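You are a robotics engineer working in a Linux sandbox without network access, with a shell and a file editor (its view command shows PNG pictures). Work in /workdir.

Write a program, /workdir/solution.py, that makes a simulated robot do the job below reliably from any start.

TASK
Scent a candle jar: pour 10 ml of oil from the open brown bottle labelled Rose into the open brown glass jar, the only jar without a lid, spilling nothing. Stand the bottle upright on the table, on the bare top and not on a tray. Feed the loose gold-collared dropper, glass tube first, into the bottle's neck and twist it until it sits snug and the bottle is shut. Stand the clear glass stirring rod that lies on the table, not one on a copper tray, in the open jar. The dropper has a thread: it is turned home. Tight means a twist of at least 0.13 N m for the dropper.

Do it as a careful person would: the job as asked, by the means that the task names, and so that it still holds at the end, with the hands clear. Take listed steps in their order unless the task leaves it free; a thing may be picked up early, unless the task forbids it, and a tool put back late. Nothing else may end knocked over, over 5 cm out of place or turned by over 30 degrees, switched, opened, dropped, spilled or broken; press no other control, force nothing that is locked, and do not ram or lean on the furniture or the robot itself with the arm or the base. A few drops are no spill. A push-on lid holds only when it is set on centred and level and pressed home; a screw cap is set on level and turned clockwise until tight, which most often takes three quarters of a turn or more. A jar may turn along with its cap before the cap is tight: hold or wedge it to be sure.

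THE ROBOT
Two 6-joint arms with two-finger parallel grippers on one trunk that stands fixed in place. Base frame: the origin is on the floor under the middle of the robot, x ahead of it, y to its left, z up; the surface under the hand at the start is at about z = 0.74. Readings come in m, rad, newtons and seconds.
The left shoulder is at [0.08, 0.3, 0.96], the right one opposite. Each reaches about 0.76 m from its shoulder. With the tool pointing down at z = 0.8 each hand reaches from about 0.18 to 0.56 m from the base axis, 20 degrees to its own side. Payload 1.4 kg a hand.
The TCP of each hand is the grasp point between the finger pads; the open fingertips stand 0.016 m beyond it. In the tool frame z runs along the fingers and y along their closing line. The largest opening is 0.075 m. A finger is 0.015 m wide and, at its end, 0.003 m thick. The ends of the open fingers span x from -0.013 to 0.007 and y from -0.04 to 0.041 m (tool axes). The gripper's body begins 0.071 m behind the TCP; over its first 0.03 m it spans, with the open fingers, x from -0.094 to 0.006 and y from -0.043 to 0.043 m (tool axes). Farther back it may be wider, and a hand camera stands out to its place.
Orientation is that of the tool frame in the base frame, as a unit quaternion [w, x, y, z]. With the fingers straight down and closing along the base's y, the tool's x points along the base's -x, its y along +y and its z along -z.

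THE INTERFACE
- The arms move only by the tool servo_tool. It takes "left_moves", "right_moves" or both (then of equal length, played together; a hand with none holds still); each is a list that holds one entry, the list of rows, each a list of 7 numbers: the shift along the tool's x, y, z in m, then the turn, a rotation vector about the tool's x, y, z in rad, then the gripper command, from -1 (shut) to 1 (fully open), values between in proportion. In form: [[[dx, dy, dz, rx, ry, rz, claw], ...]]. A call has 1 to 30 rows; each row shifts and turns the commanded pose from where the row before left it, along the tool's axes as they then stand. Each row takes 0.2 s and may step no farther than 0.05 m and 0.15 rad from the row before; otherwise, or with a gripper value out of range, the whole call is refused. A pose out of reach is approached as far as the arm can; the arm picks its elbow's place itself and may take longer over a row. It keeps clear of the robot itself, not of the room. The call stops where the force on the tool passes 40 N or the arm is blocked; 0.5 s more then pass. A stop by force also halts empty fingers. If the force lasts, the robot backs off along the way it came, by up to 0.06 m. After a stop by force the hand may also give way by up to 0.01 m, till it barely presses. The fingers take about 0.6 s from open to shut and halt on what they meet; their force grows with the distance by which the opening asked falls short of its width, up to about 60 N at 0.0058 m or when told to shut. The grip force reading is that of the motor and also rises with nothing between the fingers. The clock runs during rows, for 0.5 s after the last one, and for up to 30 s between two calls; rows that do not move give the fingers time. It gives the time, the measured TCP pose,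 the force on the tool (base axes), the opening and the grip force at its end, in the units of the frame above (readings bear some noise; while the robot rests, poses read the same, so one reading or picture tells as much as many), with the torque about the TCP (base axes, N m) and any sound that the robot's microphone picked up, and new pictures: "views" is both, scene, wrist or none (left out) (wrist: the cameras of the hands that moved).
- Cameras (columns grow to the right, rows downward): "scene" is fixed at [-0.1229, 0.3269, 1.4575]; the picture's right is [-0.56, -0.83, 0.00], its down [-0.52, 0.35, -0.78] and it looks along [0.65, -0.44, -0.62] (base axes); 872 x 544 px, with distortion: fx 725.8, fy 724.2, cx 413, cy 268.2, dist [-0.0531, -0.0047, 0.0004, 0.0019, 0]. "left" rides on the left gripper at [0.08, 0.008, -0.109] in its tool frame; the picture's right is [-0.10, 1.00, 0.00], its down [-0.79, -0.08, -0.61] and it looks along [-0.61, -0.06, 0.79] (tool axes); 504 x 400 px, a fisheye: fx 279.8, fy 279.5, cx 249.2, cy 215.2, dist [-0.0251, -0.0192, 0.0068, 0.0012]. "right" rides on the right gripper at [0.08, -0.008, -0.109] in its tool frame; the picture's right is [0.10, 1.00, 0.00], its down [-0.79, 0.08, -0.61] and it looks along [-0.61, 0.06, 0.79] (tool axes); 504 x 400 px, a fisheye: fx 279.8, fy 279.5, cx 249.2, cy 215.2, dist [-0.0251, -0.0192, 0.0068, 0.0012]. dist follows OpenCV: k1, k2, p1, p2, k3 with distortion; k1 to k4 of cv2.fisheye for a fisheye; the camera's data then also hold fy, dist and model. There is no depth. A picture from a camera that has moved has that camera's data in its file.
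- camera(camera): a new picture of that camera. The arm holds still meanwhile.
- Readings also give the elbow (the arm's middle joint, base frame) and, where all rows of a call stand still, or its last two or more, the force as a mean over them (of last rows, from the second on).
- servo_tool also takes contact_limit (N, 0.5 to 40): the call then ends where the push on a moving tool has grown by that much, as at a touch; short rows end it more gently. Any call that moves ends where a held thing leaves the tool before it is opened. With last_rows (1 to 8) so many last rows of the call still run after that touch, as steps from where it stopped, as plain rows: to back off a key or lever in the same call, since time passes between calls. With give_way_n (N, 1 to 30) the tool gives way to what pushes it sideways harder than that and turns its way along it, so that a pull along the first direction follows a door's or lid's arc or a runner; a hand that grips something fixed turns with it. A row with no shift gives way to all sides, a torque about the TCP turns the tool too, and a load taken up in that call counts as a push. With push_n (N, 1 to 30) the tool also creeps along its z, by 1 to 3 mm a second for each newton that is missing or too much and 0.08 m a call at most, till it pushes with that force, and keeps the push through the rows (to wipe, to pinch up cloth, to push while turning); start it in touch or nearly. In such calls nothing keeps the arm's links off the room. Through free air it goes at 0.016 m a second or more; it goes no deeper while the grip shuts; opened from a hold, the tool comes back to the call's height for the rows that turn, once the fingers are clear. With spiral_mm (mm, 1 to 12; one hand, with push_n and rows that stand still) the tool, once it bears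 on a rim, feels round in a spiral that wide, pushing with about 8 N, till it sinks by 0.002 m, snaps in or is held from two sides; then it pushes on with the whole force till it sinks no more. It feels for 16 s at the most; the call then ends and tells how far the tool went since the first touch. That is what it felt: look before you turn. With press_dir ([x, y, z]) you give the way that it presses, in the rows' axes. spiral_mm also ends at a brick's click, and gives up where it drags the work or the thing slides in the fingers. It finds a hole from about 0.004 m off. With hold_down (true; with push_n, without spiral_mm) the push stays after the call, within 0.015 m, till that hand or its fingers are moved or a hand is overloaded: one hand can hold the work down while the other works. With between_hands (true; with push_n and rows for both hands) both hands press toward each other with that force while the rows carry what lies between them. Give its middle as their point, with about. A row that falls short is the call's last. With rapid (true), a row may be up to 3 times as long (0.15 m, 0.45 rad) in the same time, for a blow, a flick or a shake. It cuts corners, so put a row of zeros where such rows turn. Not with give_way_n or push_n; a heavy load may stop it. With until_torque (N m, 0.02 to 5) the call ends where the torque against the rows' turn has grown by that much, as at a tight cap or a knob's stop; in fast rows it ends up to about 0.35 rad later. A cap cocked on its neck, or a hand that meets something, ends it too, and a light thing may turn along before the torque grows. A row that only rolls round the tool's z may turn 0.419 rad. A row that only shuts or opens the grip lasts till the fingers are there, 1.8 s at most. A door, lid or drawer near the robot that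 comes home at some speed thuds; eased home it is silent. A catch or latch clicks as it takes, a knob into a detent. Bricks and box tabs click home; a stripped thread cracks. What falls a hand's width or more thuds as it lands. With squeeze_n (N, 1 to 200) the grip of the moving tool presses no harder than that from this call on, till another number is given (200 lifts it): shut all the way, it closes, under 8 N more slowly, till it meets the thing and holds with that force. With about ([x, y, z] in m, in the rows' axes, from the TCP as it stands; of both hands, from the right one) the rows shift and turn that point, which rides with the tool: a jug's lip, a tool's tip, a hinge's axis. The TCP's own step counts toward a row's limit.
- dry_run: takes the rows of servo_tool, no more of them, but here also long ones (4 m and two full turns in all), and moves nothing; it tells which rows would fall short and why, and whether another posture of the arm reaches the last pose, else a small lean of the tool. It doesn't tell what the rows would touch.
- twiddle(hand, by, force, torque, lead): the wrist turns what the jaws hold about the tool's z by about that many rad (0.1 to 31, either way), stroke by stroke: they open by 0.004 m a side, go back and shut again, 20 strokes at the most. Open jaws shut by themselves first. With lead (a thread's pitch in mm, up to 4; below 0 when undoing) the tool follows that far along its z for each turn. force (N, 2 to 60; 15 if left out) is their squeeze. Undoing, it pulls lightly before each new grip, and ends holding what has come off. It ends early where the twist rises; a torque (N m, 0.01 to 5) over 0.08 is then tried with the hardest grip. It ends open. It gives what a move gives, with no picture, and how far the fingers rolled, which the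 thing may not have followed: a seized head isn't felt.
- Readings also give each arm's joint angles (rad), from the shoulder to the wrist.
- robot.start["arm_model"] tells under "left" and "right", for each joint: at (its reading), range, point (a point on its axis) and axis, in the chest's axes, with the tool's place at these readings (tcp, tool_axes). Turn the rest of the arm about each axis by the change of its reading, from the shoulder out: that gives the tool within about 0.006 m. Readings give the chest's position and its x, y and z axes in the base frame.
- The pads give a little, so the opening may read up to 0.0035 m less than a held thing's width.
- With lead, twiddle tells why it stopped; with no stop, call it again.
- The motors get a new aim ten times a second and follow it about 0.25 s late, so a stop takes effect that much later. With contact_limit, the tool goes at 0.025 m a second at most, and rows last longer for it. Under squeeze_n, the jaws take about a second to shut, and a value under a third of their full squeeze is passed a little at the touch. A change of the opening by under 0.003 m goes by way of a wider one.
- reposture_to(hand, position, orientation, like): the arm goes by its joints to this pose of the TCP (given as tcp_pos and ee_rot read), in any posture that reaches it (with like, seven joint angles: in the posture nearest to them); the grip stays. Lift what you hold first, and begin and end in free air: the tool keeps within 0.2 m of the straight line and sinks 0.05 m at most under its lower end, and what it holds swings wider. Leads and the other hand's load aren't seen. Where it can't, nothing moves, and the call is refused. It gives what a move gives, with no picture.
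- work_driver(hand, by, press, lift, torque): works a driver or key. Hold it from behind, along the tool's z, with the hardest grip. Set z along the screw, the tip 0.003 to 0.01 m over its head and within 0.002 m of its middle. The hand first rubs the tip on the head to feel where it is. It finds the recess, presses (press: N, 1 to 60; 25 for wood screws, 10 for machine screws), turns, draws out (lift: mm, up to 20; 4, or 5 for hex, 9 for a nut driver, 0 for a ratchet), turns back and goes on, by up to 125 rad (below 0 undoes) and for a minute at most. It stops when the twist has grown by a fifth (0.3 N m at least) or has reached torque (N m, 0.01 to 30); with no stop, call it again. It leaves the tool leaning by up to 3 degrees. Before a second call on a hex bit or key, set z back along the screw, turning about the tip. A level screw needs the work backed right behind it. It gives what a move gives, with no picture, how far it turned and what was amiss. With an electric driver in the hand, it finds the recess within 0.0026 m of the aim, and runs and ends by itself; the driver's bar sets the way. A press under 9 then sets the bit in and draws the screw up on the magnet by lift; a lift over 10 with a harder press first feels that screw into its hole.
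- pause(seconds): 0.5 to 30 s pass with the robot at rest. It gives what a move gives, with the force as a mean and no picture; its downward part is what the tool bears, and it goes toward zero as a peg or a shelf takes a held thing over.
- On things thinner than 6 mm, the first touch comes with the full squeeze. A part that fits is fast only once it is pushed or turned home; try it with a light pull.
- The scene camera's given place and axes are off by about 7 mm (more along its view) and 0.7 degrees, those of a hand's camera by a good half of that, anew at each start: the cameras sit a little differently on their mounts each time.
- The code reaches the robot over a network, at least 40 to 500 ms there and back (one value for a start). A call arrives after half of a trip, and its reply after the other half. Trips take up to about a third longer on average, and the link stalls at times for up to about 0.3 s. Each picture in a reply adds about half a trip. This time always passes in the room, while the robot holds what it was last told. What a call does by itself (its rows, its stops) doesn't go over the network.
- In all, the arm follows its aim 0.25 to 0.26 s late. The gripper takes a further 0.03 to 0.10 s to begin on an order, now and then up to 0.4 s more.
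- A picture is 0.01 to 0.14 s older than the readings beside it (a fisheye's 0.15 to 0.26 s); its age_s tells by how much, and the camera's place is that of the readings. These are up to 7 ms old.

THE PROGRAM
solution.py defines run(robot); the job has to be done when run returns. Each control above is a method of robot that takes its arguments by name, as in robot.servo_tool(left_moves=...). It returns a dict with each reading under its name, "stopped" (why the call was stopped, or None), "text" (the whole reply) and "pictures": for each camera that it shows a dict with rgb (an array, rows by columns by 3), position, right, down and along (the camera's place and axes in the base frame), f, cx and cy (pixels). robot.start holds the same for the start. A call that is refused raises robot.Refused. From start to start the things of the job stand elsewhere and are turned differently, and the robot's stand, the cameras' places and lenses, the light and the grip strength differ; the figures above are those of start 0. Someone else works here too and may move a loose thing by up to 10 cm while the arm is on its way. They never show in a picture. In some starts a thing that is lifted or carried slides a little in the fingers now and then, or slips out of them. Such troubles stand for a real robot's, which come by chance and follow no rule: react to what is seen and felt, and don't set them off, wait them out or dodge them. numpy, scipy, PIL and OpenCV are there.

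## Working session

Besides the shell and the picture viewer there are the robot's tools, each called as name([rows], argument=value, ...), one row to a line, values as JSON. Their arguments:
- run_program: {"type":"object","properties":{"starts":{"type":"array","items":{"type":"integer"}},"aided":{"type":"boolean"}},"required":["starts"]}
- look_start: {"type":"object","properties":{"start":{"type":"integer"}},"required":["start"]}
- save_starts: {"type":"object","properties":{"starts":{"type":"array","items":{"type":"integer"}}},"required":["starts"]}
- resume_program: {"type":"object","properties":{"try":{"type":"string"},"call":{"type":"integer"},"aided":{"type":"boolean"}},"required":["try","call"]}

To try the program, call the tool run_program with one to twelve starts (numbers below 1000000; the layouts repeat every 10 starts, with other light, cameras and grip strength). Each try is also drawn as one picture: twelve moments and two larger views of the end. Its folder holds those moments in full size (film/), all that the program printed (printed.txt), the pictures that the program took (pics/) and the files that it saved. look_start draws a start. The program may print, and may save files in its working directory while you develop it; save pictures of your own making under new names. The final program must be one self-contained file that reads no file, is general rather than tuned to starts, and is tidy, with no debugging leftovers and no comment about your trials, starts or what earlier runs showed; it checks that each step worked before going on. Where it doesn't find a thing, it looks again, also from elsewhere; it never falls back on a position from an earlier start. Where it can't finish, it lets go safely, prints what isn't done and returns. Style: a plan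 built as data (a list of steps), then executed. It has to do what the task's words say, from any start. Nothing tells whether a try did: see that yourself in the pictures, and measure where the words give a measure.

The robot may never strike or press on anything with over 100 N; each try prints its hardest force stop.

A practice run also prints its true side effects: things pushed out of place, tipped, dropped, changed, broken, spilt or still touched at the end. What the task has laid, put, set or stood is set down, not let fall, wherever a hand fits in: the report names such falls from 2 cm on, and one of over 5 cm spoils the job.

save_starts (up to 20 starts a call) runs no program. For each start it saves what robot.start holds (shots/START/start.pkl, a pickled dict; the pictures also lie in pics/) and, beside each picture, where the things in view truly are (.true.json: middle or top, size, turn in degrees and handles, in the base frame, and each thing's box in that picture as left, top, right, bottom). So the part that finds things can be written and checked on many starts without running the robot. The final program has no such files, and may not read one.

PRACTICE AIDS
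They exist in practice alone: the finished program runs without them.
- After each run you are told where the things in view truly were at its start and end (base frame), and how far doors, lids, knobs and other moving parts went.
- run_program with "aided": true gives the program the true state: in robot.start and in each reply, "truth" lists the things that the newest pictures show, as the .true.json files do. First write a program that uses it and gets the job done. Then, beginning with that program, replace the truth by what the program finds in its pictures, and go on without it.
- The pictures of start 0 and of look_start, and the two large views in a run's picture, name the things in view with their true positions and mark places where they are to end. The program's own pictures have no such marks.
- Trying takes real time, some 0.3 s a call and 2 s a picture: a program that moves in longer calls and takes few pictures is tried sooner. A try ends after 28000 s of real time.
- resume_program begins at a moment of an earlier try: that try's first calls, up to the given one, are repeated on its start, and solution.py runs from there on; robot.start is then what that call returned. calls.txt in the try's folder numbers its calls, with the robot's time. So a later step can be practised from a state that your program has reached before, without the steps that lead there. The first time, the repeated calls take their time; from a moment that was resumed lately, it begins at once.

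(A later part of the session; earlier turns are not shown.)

View /tmp/m0.png

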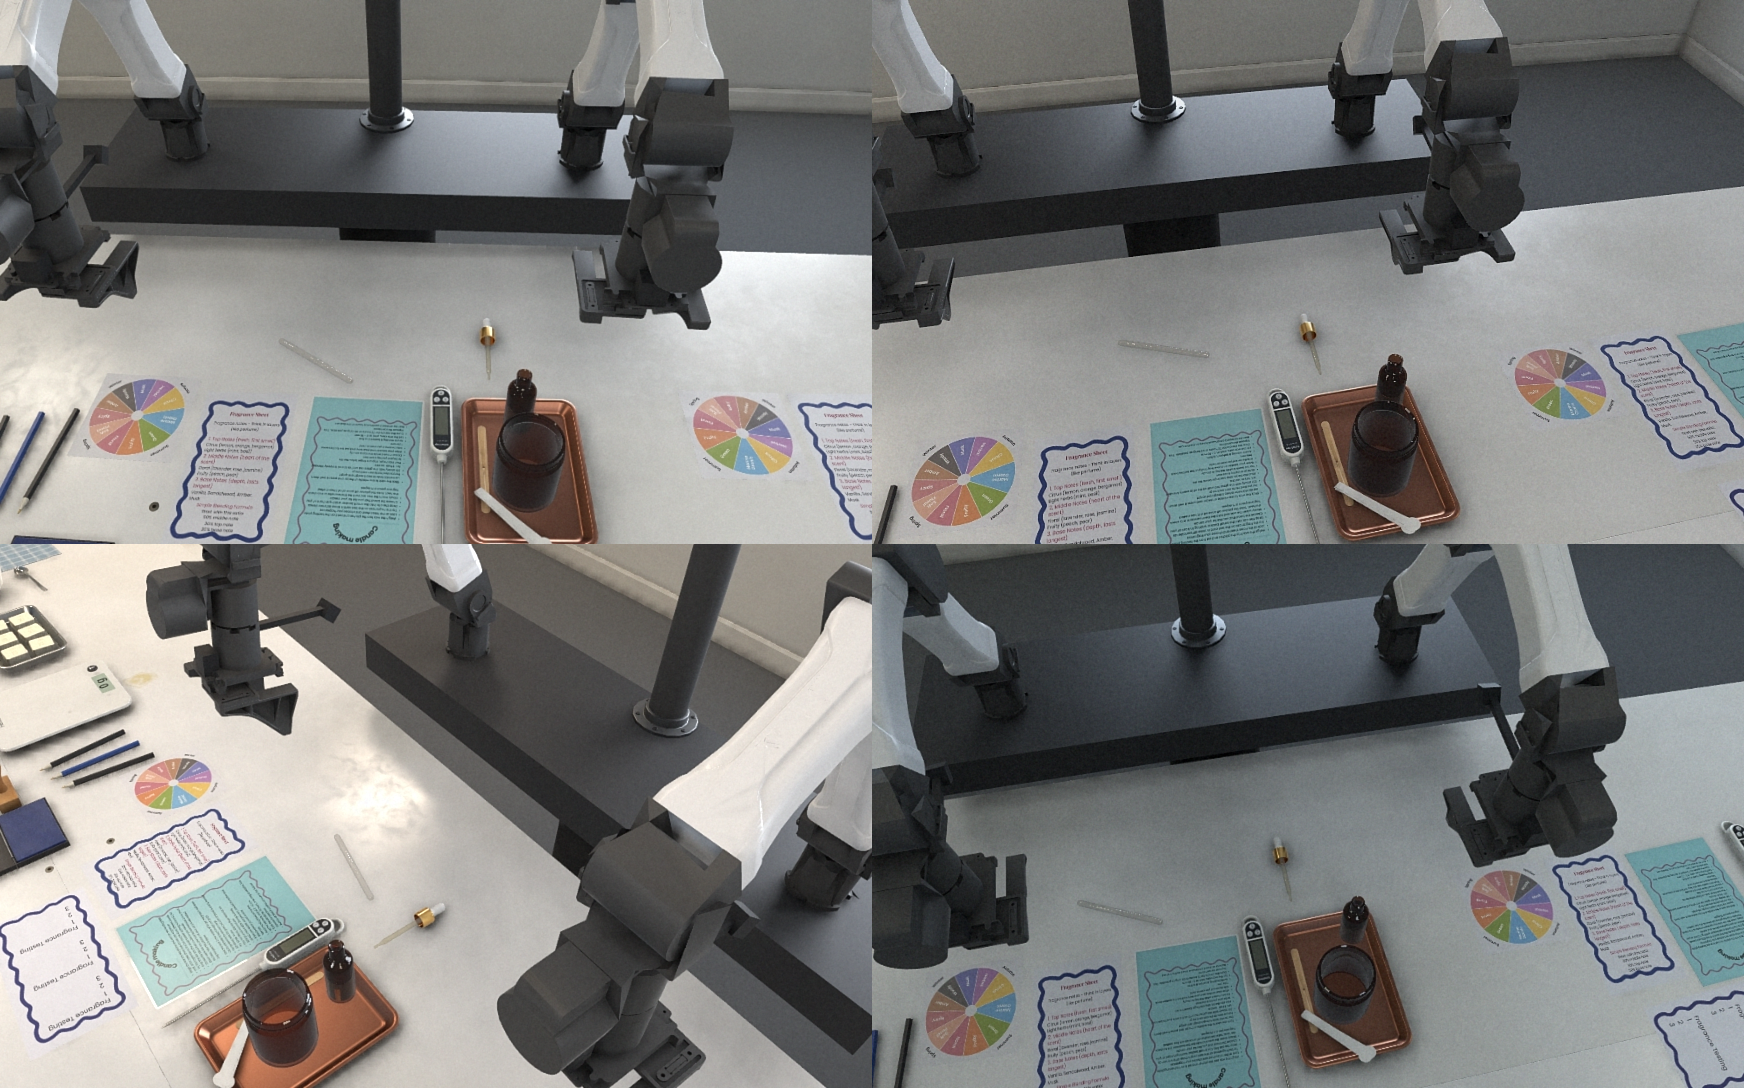

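View /tmp/m1.png

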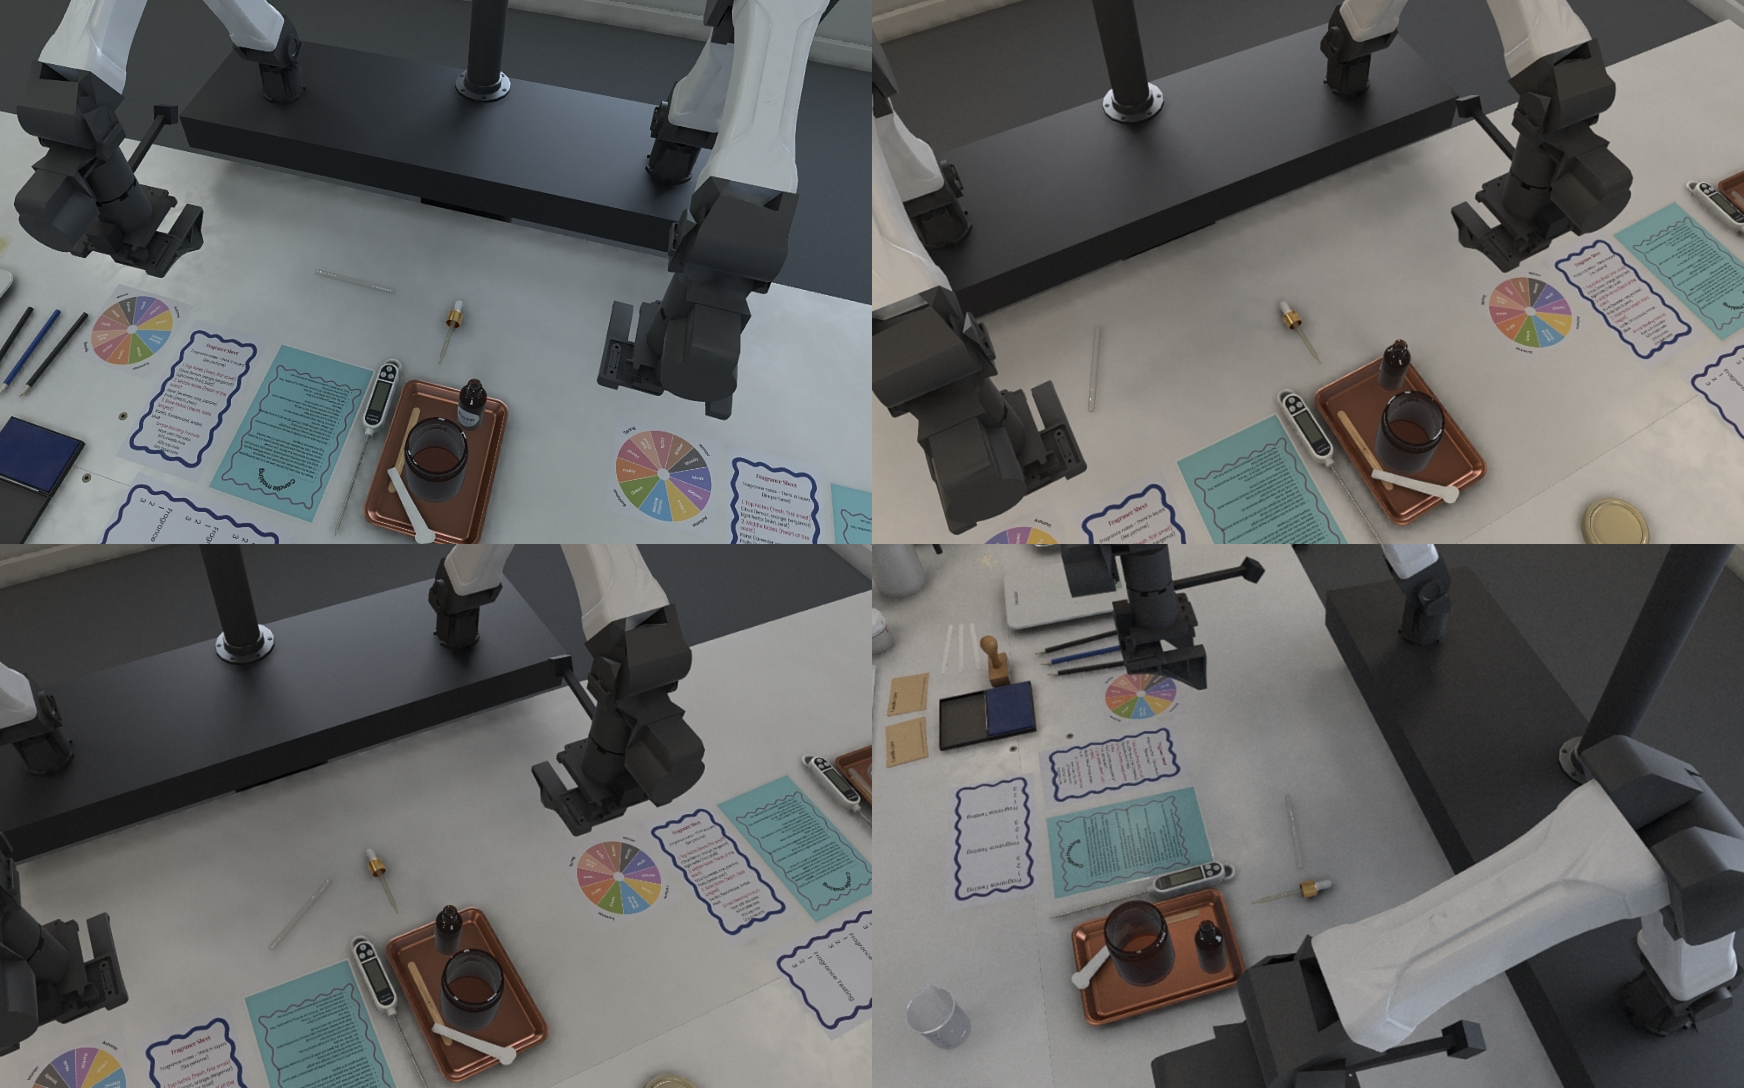

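```bash
cd /workdir; python3 -c "
import cv2,numpy as np,json
rows=[]
for name in ['dropper bottle','dropper','candle jar']:
  r=[]
  for s in [0,1,3,8,14]:
    im=cv2.imread(f'shots/{s}/pics/000_scene.png')
    b=[x for x in json.load(open(f'shots/{s}/pics/000_scene.true.json'))['things'] if x['name']==name][0]['box']
    c=((b[0]+b[2])/2,(b[1]+b[3])/2)
    r.append(cv2.resize(cv2.getRectSubPix(im,(100,100),c),(300,300),interpolation=cv2.INTER_CUBIC))
  rows.append(np.hstack(r))
cv2.imwrite('/tmp/m0.png',np.vstack(rows))
cv2.imwrite('/tmp/m1.png',cv2.resize(np.hstack([cv2.imread(f'shots/3/pics/000_{c}.png') for c in ['left','right']]),None,fx=1.5,fy=1.5))
"
```

```text
(no output)
```

View /tmp/m0.png

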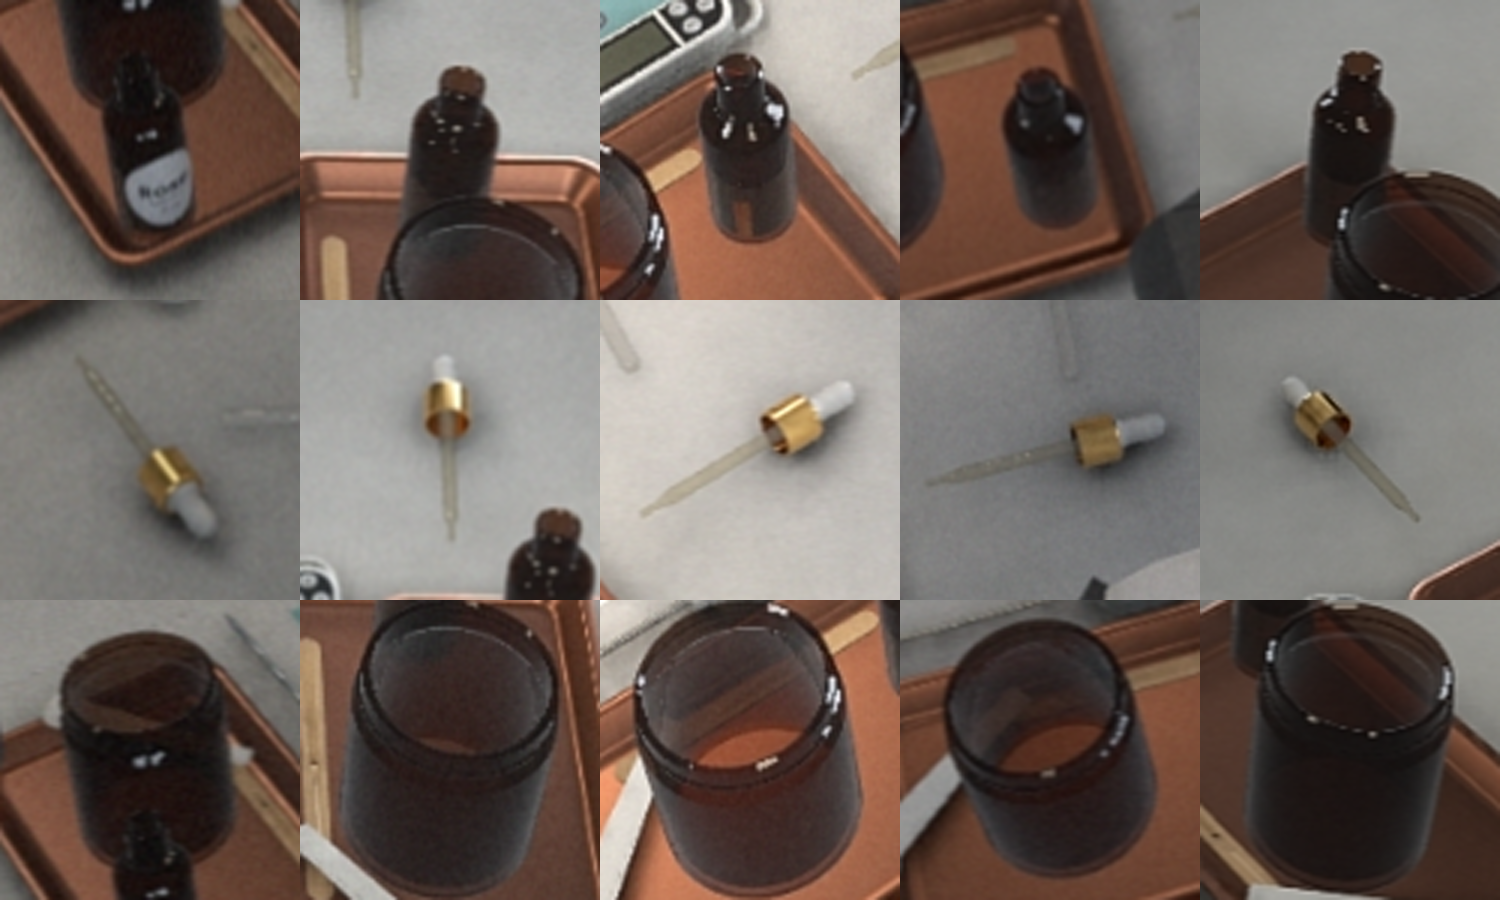

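View /tmp/m1.png

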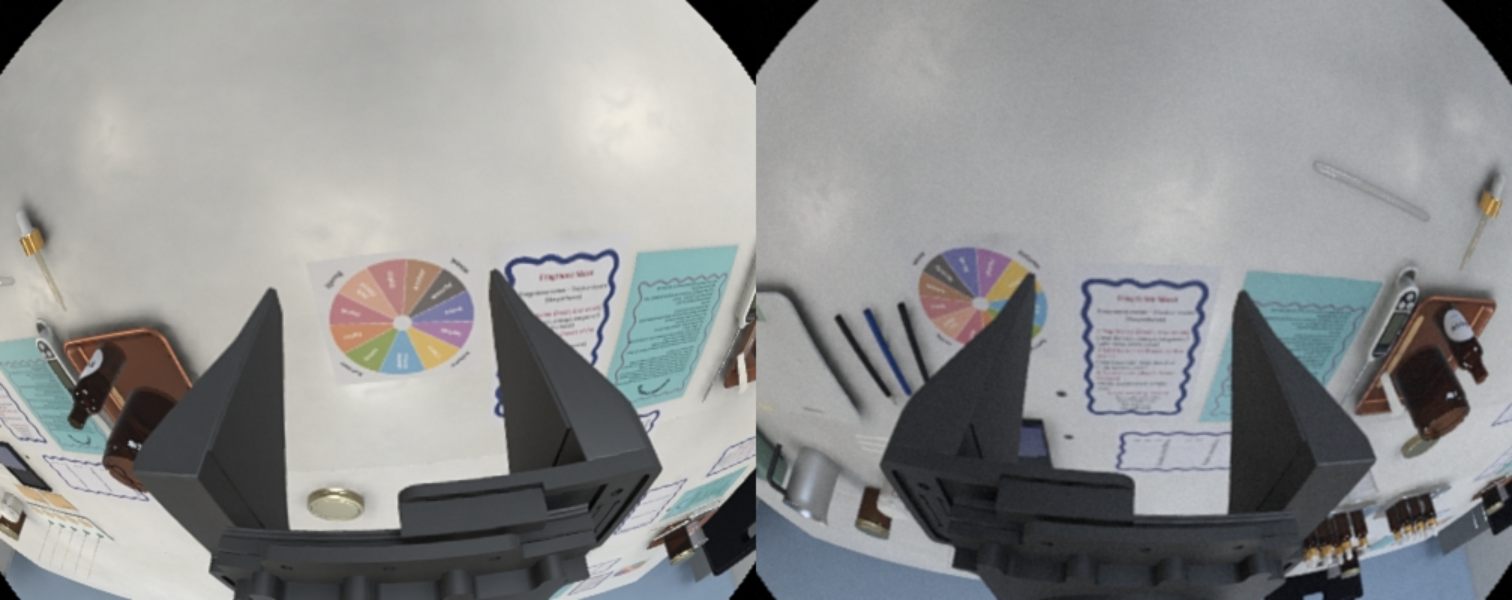

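```bash
cd /workdir; cat > solution.py <<'EOF'
import numpy as np, pickle, time, os
from scipy.spatial.transform import Rotation as Rot
def pose(r,h):
    q=r[h+'_ee_rot']; return np.array(r[h+'_tcp_pos']), Rot.from_quat([q[1],q[2],q[3],q[0]]).as_matrix()
def show(r,h='left'):
    print(r['time_s'],r[h+'_tcp_pos'],r[h+'_ee_rot'],r[h+'_contact_force'],r[h+'_wrist_torque'],r[h+'_grip_width'],r[h+'_joint angles'],r['stopped'])
def run(robot):
    print(robot.start.get('truth'))
    z=[0,0,0,0,0,0,1]
    show(robot.start)
    for i in range(3):
        r=robot.servo_tool(left_moves=[[z]]); show(r)
    for i in range(4):
        r=robot.servo_tool(left_moves=[[[-0.001,0,0,0,0,0,1]]]); show(r)
    for i in range(4):
        r=robot.servo_tool(left_moves=[[[-0.005,0,0,0,0,0,1]]]); show(r)
    for i in range(4):
        r=robot.servo_tool(left_moves=[[[0.005,0,0,0,0,0,1]]]); show(r)
    for i in range(4):
        r=robot.servo_tool(left_moves=[[[0,0,-0.005,0,0,0,1]]]); show(r)
    for i in range(4):
        r=robot.servo_tool(left_moves=[[[0,0,0.005,0,0,0,1]]]); show(r)
    for i in range(4):
        r=robot.servo_tool(left_moves=[[[0,-0.003,0,0,0,0,1]]]); show(r)
    for i in range(4):
        r=robot.servo_tool(left_moves=[[[0,0.003,0,0,0,0,1]]]); show(r)
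    r=robot.servo_tool(left_moves=[[[0,-0.02,-0.004,0,0,0,1]]*10],views='both'); show(r)
    print(r['text']); print(r.keys())
    r=robot.pause(seconds=1); show(r)
    r=robot.dry_run(left_moves=[[[-0.4,0,0,0,0,0,1]]]); print(r)
    r=robot.camera(camera='left'); print(r.keys(), r['text'])
    r=robot.servo_tool(left_moves=[[[0,0,0,0,0,0,0]]],views='wrist'); show(r)
    r=robot.servo_tool(left_moves=[[[0,0,0,0,0,0,-1]]],views='wrist'); show(r)
EOF
```

```text
(no output)
```

run_program(starts=[0], aided=true)

```text
start 0: the program ran to its end; ended at 33 s after 37 calls; force stops 0; side effects: none; picture: runs/002_start0/film.png
truly, at the start (base frame, m): dropper bottle middle [0.465, 0.13, 0.787], turned -90.0 degrees; candle jar middle [0.548, 0.095, 0.785], turned -50.0 degrees; white table top [0.53, 0.0, 0.74], turned -90.0 degrees; glass stirring rod middle [0.32, -0.029, 0.744], turned -119.0 degrees; scent wheel chart middle [0.468, 0.358, 0.74], its own corners [[0.531, 0.421, 0.74], [0.405, 0.421, 0.74], [0.405, 0.295, 0.74], [0.531, 0.295, 0.74]], 100% lying open; scent wheel chart middle [0.475, -0.367, 0.74], its own corners [[0.413, -0.303, 0.74], [0.411, -0.429, 0.741], [0.537, -0.431, 0.74], [0.539, -0.305, 0.74]], 100% lying open; fragrance sheet middle [0.539, -0.231, 0.74], its own corners [[0.645, -0.287, 0.74], [0.644, -0.173, 0.74], [0.432, -0.175, 0.74], [0.433, -0.289, 0.74]], 100% lying open; pen middle [0.545, -0.448, 0.744], turned -4.0 degrees; fragrance sheet middle [0.51, 0.489, 0.74], its own corners [[0.617, 0.434, 0.74], [0.615, 0.548, 0.74], [0.403, 0.545, 0.74], [0.405, 0.431, 0.741]], 100% lying open; pen middle [0.553, -0.484, 0.744], turned 1.0 degrees; dropper middle [0.354, 0.06, 0.751], turned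 -90.0 degrees; copper tray middle [0.533, 0.095, 0.747], turned -89.0 degrees; instruction card middle [0.54, -0.09, 0.74], turned -91.0 degrees; pen middle [0.561, -0.52, 0.744], turned 6.0 degrees; wooden wick holder middle [0.529, 0.051, 0.743], turned 1.0 degrees; round-headed scent strip middle [0.595, 0.078, 0.751], turned 43.0 degrees
truly, at the end (base frame, m): dropper bottle middle [0.465, 0.13, 0.787], turned -90.0 degrees; candle jar middle [0.548, 0.095, 0.785], turned -50.0 degrees; white table top [0.53, 0.0, 0.74], turned -90.0 degrees; glass stirring rod middle [0.32, -0.029, 0.744], turned -119.0 degrees; scent wheel chart middle [0.475, -0.367, 0.74], its own corners [[0.413, -0.303, 0.74], [0.411, -0.429, 0.741], [0.537, -0.431, 0.74], [0.539, -0.305, 0.74]], 100% lying open; dropper middle [0.354, 0.06, 0.751], turned -90.0 degrees; power button middle [0.437, 0.001, 0.758], slid to -0.0 (shut 0.0, open 0.001); fragrance sheet middle [0.539, -0.231, 0.74], its own corners [[0.645, -0.287, 0.74], [0.644, -0.173, 0.74], [0.432, -0.175, 0.74], [0.433, -0.289, 0.74]], 100% lying open; probe thermometer middle [0.532, 0.004, 0.749], turned 2.0 degrees; copper tray middle [0.533, 0.095, 0.747], turned -89.0 degrees; wooden wick holder middle [0.529, 0.051, 0.743], turned 1.0 degrees; pen middle [0.545, -0.448, 0.744], turned -4.0 degrees; round-headed scent strip middle [0.595, 0.078, 0.751], turned 43.0 degrees; round-headed scent strip middle [0.596, 0.075, 0.75], turned 41.0 degrees; pen middle [0.553, -0.484, 0.744], turned 1.0 degrees; instruction card middle [0.54, -0.09, 0.74], turned -91.0 degrees
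truly, parts that move: power button slides from 0 (shut) to 1 (open) mm: -0 at the start, -0 to -0 on the way, -0 at the end
name': 'scent wheel chart', 'centre': [0.475, -0.367, 0.74], 'corners': [[0.537, -0.431, 0.74], [0.539, -0.305, 0.74], [0.413, -0.303, 0.74], [0.411, -0.429, 0.741]], 'top_z': 0.742, 'own_corners': [[0.413, -0.303, 0.74], [0.411, -0.429, 0.741], [0.537, -0.431, 0.74], [0.539, -0.305, 0.74]], 'lies_open': 1.0}, {'name': 'dropper', 'centre': [0.354, 0.06, 0.751], 'size': [0.021, 0.021, 0.105], 'yaw': -90.0, 'tilt': 90, 'foot_top_z': [0.74, 0.761]}, {'name': 'power button', 'centre': [0.437, 0.001, 0.758], 'handles': [[0.437, 0.001, 0.759]], 'moves': 'slides', 'axis': [0.0, 0.0, -1.0], 'now': -0.0, 'shut_open': [0.0, 0.001]}, {'name': 'fragrance sheet', 'centre': [0.539, -0.231, 0.74], 'corners': [[0.645, -0.287, 0.74], [0.644, -0.173, 0.74], [0.432, -0.175, 0.74], [0.433, -0.289, 0.74]], 'top_z': 0.741, 'own_corners': [[0.645, -0.287, 0.74], [0.644, -0.173, 0.74], [0.432, -0.175, 0.74], [0.433, -0.289, 0.74]], 'lies_open': 1.0}, {'name': 'probe thermometer', 'centre': [0.532, 0.004, 0.749], 'size': [0.243, 0.027, 0.017], 'yaw': 2.0, 'tilt': 0, 'foot_top_z': [0.74, 0.757]}, {'name': 'copper tray', 'centre': [0.533, 0.095, 0.747], 'size': [0.137, 0.192, 0.014], 'yaw': -89.0, 'tilt': 0, 'foot_top_z': [0.74, 0.754]}, {'name': 'wooden wick holder', 'centre': [0.529, 0.051, 0.743], 'size': [0.114, 0.01, 0.002], 'yaw': 1.0, 'tilt': 0, 'foot_top_z': [0.742, 0.744]}, {'name': 'pen', 'centre': [0.545, -0.448, 0.744], 'size': [0.142, 0.008, 0.009], 'yaw': -4.0, 'tilt': 30, 'foot_top_z': [0.738, 0.75]}, {'name': 'round-headed scent strip', 'centre': [0.595, 0.078, 0.751], 'size': [0.099, 0.016, 0.001], 'yaw': 43.0, 'tilt': 8, 'foot_top_z': [0.744, 0.758]}, {'name':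 'round-headed scent strip', 'centre': [0.596, 0.075, 0.75], 'size': [0.099, 0.016, 0.001], 'yaw': 41.0, 'tilt': 8, 'foot_top_z': [0.744, 0.757]}, {'name': 'pen', 'centre': [0.553, -0.484, 0.744], 'size': [0.142, 0.008, 0.009], 'yaw': 1.0, 'tilt': 30, 'foot_top_z': [0.738, 0.75]}, {'name': 'instruction card', 'centre': [0.54, -0.09, 0.74], 'size': [0.138, 0.213, 0.001], 'yaw': -91.0, 'tilt': 0, 'foot_top_z': [0.74, 0.741]}], 'pictures': {}}
dict_keys(['stopped', 'text', 'taken', 'truth', 'pictures']) taken
31.5 [0.4006, 0.1002, 0.9257] [0.004, 0.007, 1.0, -0.003] [-2.2, 1.7, -1.4] [-0.07, 0.04, -0.02] 0.038 [0.48, 0.646, 0.0, 1.183, 1.302, 1.571, 0.466] None
32.6 [0.4007, 0.1001, 0.9257] [0.004, 0.007, 1.0, -0.003] [-2.2, 3.2, -0.6] [-0.08, -0.02, -0.01] 0.0 [0.48, 0.646, 0.0, 1.183, 1.302, 1.571, 0.466] None
```

```bash
cd /workdir; ls -R runs/002_start0; cut -c1-700 runs/002_start0/printed.txt; head -5 runs/002_start0/calls.txt
```

```text
runs/002_start0:
calls.txt
film
film.png
pics
printed.txt
solution.py

runs/002_start0/film:
00_0s.png
01_6s.png
02_6s.png
03_12s.png
04_12s.png
05_17s.png
06_17s.png
07_23s.png
08_23s.png
09_28s.png
10_28s.png
11_33s.png

runs/002_start0/pics:
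000_left.json
000_left.png
000_right.json
000_right.png
000_scene.json
000_scene.png
036_left.json
036_left.png
036_scene.json
036_scene.png
039_left.json
039_left.png
040_left.json
040_left.png
041_left.json
041_left.png
[{'name': 'dropper bottle', 'centre': [0.465, 0.13, 0.787], 'size': [0.033, 0.033, 0.09], 'yaw': -90.0, 'tilt': 0, 'foot_top_z': [0.742, 0.831]}, {'name': 'candle jar', 'centre': [0.548, 0.095, 0.785], 'size': [0.072, 0.072, 0.086], 'yaw': -50.0, 'tilt': 0, 'foot_top_z': [0.742, 0.827]}, {'name': 'white table', 'top': [0.53, 0.0, 0.74], 'size': [2.2, 0.78], 'yaw': -90.0}, {'name': 'glass stirring rod', 'centre': [0.32, -0.029, 0.744], 'size': [0.124, 0.008, 0.008], 'yaw': -119.0, 'tilt': 0, 'foot_top_z': [0.74, 0.748]}, {'name': 'scent wheel chart', 'centre': [0.468, 0.358, 0.74], 'corners': [[0.531, 0.295, 0.74], [0.531, 0.421, 0.74], [0.405, 0.421, 0.74], [0.405, 0.295, 0.74]], 'top_z': 0.
0.0 [0.3981, 0.2993, 0.8858] [0.003, 0.005, 1.0, 0.004] [-0.3, -0.1, -0.5] [0.03, -0.01, -0.05] 0.0749 [0.007, 0.464, 0.0, 1.627, 1.045, 1.578, -0.005] None
0.8 [0.3981, 0.2992, 0.8858] [0.003, 0.006, 1.0, 0.004] [0.3, -0.4, -0.1] [0.02, 0.01, -0.01] 0.0749 [0.007, 0.464, 0.0, 1.627, 1.045, 1.578, -0.005] None
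1.7 [0.3981, 0.2992, 0.8858] [0.003, 0.006, 1.0, 0.004] [-0.3, -0.9, -0.7] [0.01, 0.01, 0.03] 0.0749 [0.007, 0.464, 0.0, 1.627, 1.045, 1.578, -0.005] None
2.5 [0.3981, 0.2992, 0.8858] [0.003, 0.006, 1.0, 0.004] [-0.8, 0.2, -0.9] [0.0, 0.02, -0.01] 0.0749 [0.007, 0.464, 0.0, 1.627, 1.045, 1.578, -0.005] None
3.3 [0.3981, 0.2988, 0.8858] [0.003, 0.006, 1.0, 0.004] [-2.6, 0.0, -0.8] [0.02, -0.01, -0.03] 0.0749 [0.009, 0.464, 0.0, 1.627, 1.045, 1.578, -0.005] None
4.2 [0.399, 0.2988, 0.8864] [0.004, 0.006, 1.0, 0.004] [-5.2, 0.1, -0.9] [0.0, -0.04, -0.04] 0.0749 [0.007, 0.466, 0.0, 1.621, 1.045, 1.578, -0.005] None
5.0 [0.3992, 0.2991, 0.8864] [0.004, 0.006, 1.0, 0.004] [-4.1, 0.3, -0.1] [-0.02, -0.01, -0.01] 0.0749 [0.007, 0.466, 0.0, 1.621, 1.045, 1.578, -0.005] None
5.8 [0.4013, 0.2993, 0.8869] [0.006, 0.006, 1.0, 0.003] [-5.5, 0.6, -1.5] [-0.02, 0.0, -0.02] 0.0749 [0.007, 0.469, 0.0, 1.613, 1.047, 1.578, -0.005] None
6.6 [0.4065, 0.2992, 0.8874] [0.006, 0.006, 1.0, 0.003] [-5.0, -0.3, 0.1] [0.01, -0.08, -0.01] 0.0749 [0.007, 0.487, 0.0, 1.585, 1.056, 1.578, -0.005] None
7.5 [0.4111, 0.2991, 0.8877] [0.006, 0.006, 1.0, 0.003] [-4.4, -0.2, -0.9] [0.03, -0.01, -0.01] 0.0749 [0.007, 0.504, 0.0, 1.557, 1.068, 1.578, -0.005] None
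8.3 [0.4163, 0.2995, 0.8878] [0.006, 0.005, 1.0, 0.003] [-4.5, -0.3, -0.7] [-0.02, -0.02, 0.03] 0.0749 [0.007, 0.524, 0.0, 1.527, 1.079, 1.578, -0.005] None
9.1 [0.4204, 0.299, 0.8879] [0.006, 0.005, 1.0, 0.003] [-4.6, -0.4, -0.8] [0.02, -0.05, 0.01] 0.0749 [0.007, 0.539, 0.0, 1.501, 1.087, 1.578, -0.005] None
9.9 [0.4183, 0.2991, 0.8865] [0.004, 0.005, 1.0, 0.004] [3.0, -0.6, -0.1] [-0.03, 0.01, 0.02] 0.0749 [0.007, 0.539, 0.0, 1.51, 1.086, 1.578, -0.005] None
10.8 [0.4115, 0.2983, 0.8826] [-0.004, 0.006, 1.0, 0.004] [9.2, -0.5, 0.3] [-0.01, 0.06, -0.04] 0.0749 [0.009, 0.531, 0.0, 1.541, 1.077, 1.578, -0.003] None
11.6 [0.4064, 0.299, 0.8832] [-0.004, 0.006, 1.0, 0.004] [5.0, -0.5, -0.6] [-0.01, 0.1, -0.05] 0.0749 [0.007, 0.51, 0.0, 1.573, 1.066, 1.578, -0.005] None
12.4 [0.4014, 0.2993, 0.8823] [-0.004, 0.005, 1.0, 0.004] [5.6, 0.6, 0.6] [0.0, 0.07, -0.02] 0.0749 [0.007, 0.492, 0.0, 1.6, 1.056, 1.578, -0.005] None
13.2 [0.4, 0.2992, 0.8852] [-0.004, 0.006, 1.0, 0.004] [1.7, 0.6, -0.8] [0.01, -0.04, 0.02] 0.0749 [0.007, 0.485, 0.0, 1.6, 1.065, 1.578, -0.005] None
14.1 [0.3993, 0.299, 0.8891] [-0.006, 0.006, 1.0, 0.004] [0.0, 0.2, -1.8] [0.01, -0.03, 0.01] 0.0749 [0.007, 0.482, 0.0, 1.59, 1.082, 1.578, -0.005] None
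14.9 [0.3993, 0.2989, 0.8939] [-0.006, 0.006, 1.0, 0.004] [-0.1, -0.5, -2.3] [-0.04, -0.02, 0.0] 0.0749 [0.007, 0.478, 0.0, 1.576, 1.1, 1.578, -0.005] None
15.7 [0.4005, 0.2989, 0.8989] [-0.005, 0.006, 1.0, 0.004] [-0.5, -0.7, -1.8] [-0.01, -0.06, 0.01] 0.0749 [0.007, 0.475, 0.0, 1.559, 1.117, 1.578, -0.005] None
16.5 [0.4016, 0.2997, 0.8968] [-0.001, 0.005, 1.0, 0.003] [4.7, -0.5, 0.3] [-0.02, 0.07, 0.05] 0.0749 [0.005, 0.475, 0.0, 1.567, 1.101, 1.578, -0.005] None
17.4 [0.402, 0.2996, 0.8936] [0.0, 0.005, 1.0, 0.003] [4.0, 0.3, 1.0] [0.01, 0.08, 0.02] 0.0749 [0.005, 0.476, 0.0, 1.58, 1.086, 1.578, -0.005] None
18.2 [0.4031, 0.2994, 0.8912] [0.003, 0.005, 1.0, 0.004] [3.3, 0.7, 2.1] [-0.03, 0.04, -0.04] 0.0749 [0.005, 0.476, 0.0, 1.587, 1.072, 1.578, -0.005] None
19.0 [0.4023, 0.2998, 0.8872] [0.004, 0.005, 1.0, 0.004] [-0.7, -0.6, 1.6] [-0.02, 0.07, -0.03] 0.0749 [0.005, 0.476, 0.0, 1.602, 1.054, 1.578, -0.005] None
19.8 [0.4021, 0.298, 0.8872] [0.004, 0.006, 1.0, 0.004] [-0.6, 0.7, 0.7] [0.0, 0.01, -0.06] 0.0749 [0.01, 0.476, 0.0, 1.602, 1.054, 1.578, -0.002] None
20.7 [0.4022, 0.2955, 0.8872] [0.004, 0.006, 1.0, 0.004] [0.3, 0.3, 0.4] [-0.03, 0.03, -0.05] 0.0749 [0.016, 0.476, 0.0, 1.602, 1.054, 1.578, 0.005] None
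21.5 [0.4019, 0.2925, 0.8871] [0.003, 0.007, 1.0, 0.004] [-0.4, 1.1, -0.3] [0.0, 0.02, -0.06] 0.0749 [0.024, 0.476, 0.0, 1.602, 1.056, 1.578, 0.01] None
22.3 [0.4019, 0.2889, 0.8874] [0.004, 0.007, 1.0, 0.004] [0.6, 0.5, 0.6] [0.0, 0.01, -0.07] 0.0749 [0.033, 0.476, 0.0, 1.602, 1.054, 1.578, 0.019] None
23.1 [0.402, 0.2899, 0.8874] [0.005, 0.006, 1.0, 0.003] [2.0, 0.2, -0.3] [0.01, 0.02, 0.0] 0.0749 [0.031, 0.476, 0.0, 1.602, 1.054, 1.578, 0.019] None
24.0 [0.402, 0.2909, 0.8873] [0.004, 0.005, 1.0, 0.003] [-2.0, -1.9, -0.1] [0.0, -0.02, 0.04] 0.0749 [0.028, 0.476, 0.0, 1.602, 1.056, 1.578, 0.017] None
24.8 [0.4024, 0.2939, 0.887] [0.005, 0.005, 1.0, 0.003] [1.7, -0.6, 1.1] [0.01, 0.05, 0.07] 0.0749 [0.019, 0.476, 0.0, 1.602, 1.054, 1.578, 0.01] None
25.6 [0.4022, 0.2973, 0.8871] [0.004, 0.004, 1.0, 0.004] [-1.1, -0.2, 0.0] [-0.02, 0.03, 0.04] 0.0749 [0.012, 0.476, 0.0, 1.602, 1.054, 1.578, 0.002] None
28.2 [0.4004, 0.1005, 0.9256] [0.004, 0.007, 1.0, -0.003] [-5.3, 3.2, -2.6] [-0.14, -0.03, -0.09] 0.0749 [0.48, 0.646, 0.0, 1.183, 1.304, 1.571, 0.466] None
time_s: 28.2
left_tcp_pos: [0.4004, 0.1005, 0.9256]
left_ee_rot: [0.004, 0.007, 1.0, -0.003]
left_contact_force: [-5.3, 3.2, -2.6]
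left_wrist_torque: [-0.14, -0.03, -0.09]
left_grip_width: 0.0749
left_gripper_force: 0.0
left_joint angles: [0.48, 0.646, 0.0, 1.183, 1.304, 1.571, 0.466]
left_elbow: [0.219, 0.2171, 1.1712]
right_tcp_pos: [0.3979, -0.301, 0.8844]
right_ee_rot: [0.002, 0.0, 1.0, 0.003]
right_contact_force: [-0.1, -0.7, 0.5]
right_wrist_torque: [-0.02, -0.02, -0.03]
right_grip_width: 0.0749
right_gripper_force: 0.0
right_joint angles: [-0.005, 0.468, 0.0, 1.628, 1.044, 1.566, -0.005]
right_elbow: [0.1989, -0.3009, 1.1961]
left joints allow a turn about the tool's z of: [2.618, -1.571]
chest position: [0.0001, 0.0001, 0.96]
chest axes: [[1.0, 0.0, 0.0], [0.0, 1.0, 0.0], [0.0, 0.0, 1.0]]
dict_keys(['stopped', 'text', 'time_s', 'left_tcp_pos', 'left_ee_rot', 'left_contact_force', 'left_wrist_torque', 'left_grip_width', 'left_gripper_force', 'left_joint angles', 'left_elbow', 'right_tcp_pos', 'right_ee_rot', 'right_contact_force', 'right_wrist_torque', 'right_grip_width', 'right_gripper_force', 'right_joint angles', 'right_elbow', "left joints allow a turn about the tool's z of", 'chest position', 'chest axes', 'truth', 'pictures'])
30.0 [0.4005, 0.1003, 0.9257] [0.004, 0.007, 1.0, -0.003] [-4.7, 3.0, -1.3] [-0.06, -0.05, -0.05] 0.0749 [0.48, 0.646, 0.0, 1.183, 1.302, 1.571, 0.466] None
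{'stopped': None, 'text': 'left hand would fall short: row 1 (row 1: joint 4 at its end (1 is at the shoulder); short by 0.344 m and 0.0 rad; no clear posture reaches the last pose from here)', 'left hand would fall short': 'row 1 (row 1: joint 4 at its end (1 is at the shoulder); short by 0.344 m and 0.0 rad; no clear posture reaches the last pose from here)', 'truth': [{'name': 'dropper bottle', 'centre': [0.465, 0.13, 0.787], 'size': [0.033, 0.033, 0.09], 'yaw': -90.0, 'tilt': 0, 'foot_top_z': [0.742, 0.831]}, {'name': 'candle jar', 'centre': [0.548, 0.095, 0.785], 'size': [0.072, 0.072, 0.086], 'yaw': -50.0, 'tilt': 0, 'foot_top_z': [0.742, 0.827]}, {'name': 'white table', 'top': [0.53, 
dict_keys(['stopped', 'text', 'taken', 'truth', 'pictures']) taken
31.5 [0.4006, 0.1002, 0.9257] [0.004, 0.007, 1.0, -0.003] [-2.2, 1.7, -1.4] [-0.07, 0.04, -0.02] 0.038 [0.48, 0.646, 0.0, 1.183, 1.302, 1.571, 0.466] None
32.6 [0.4007, 0.1001, 0.9257] [0.004, 0.007, 1.0, -0.003] [-2.2, 3.2, -0.6] [-0.08, -0.02, -0.01] 0.0 [0.48, 0.646, 0.0, 1.183, 1.302, 1.571, 0.466] None
1 0.8 s servo_tool
2 1.7 s servo_tool
3 2.5 s servo_tool
4 3.3 s servo_tool
5 4.2 s servo_tool
```

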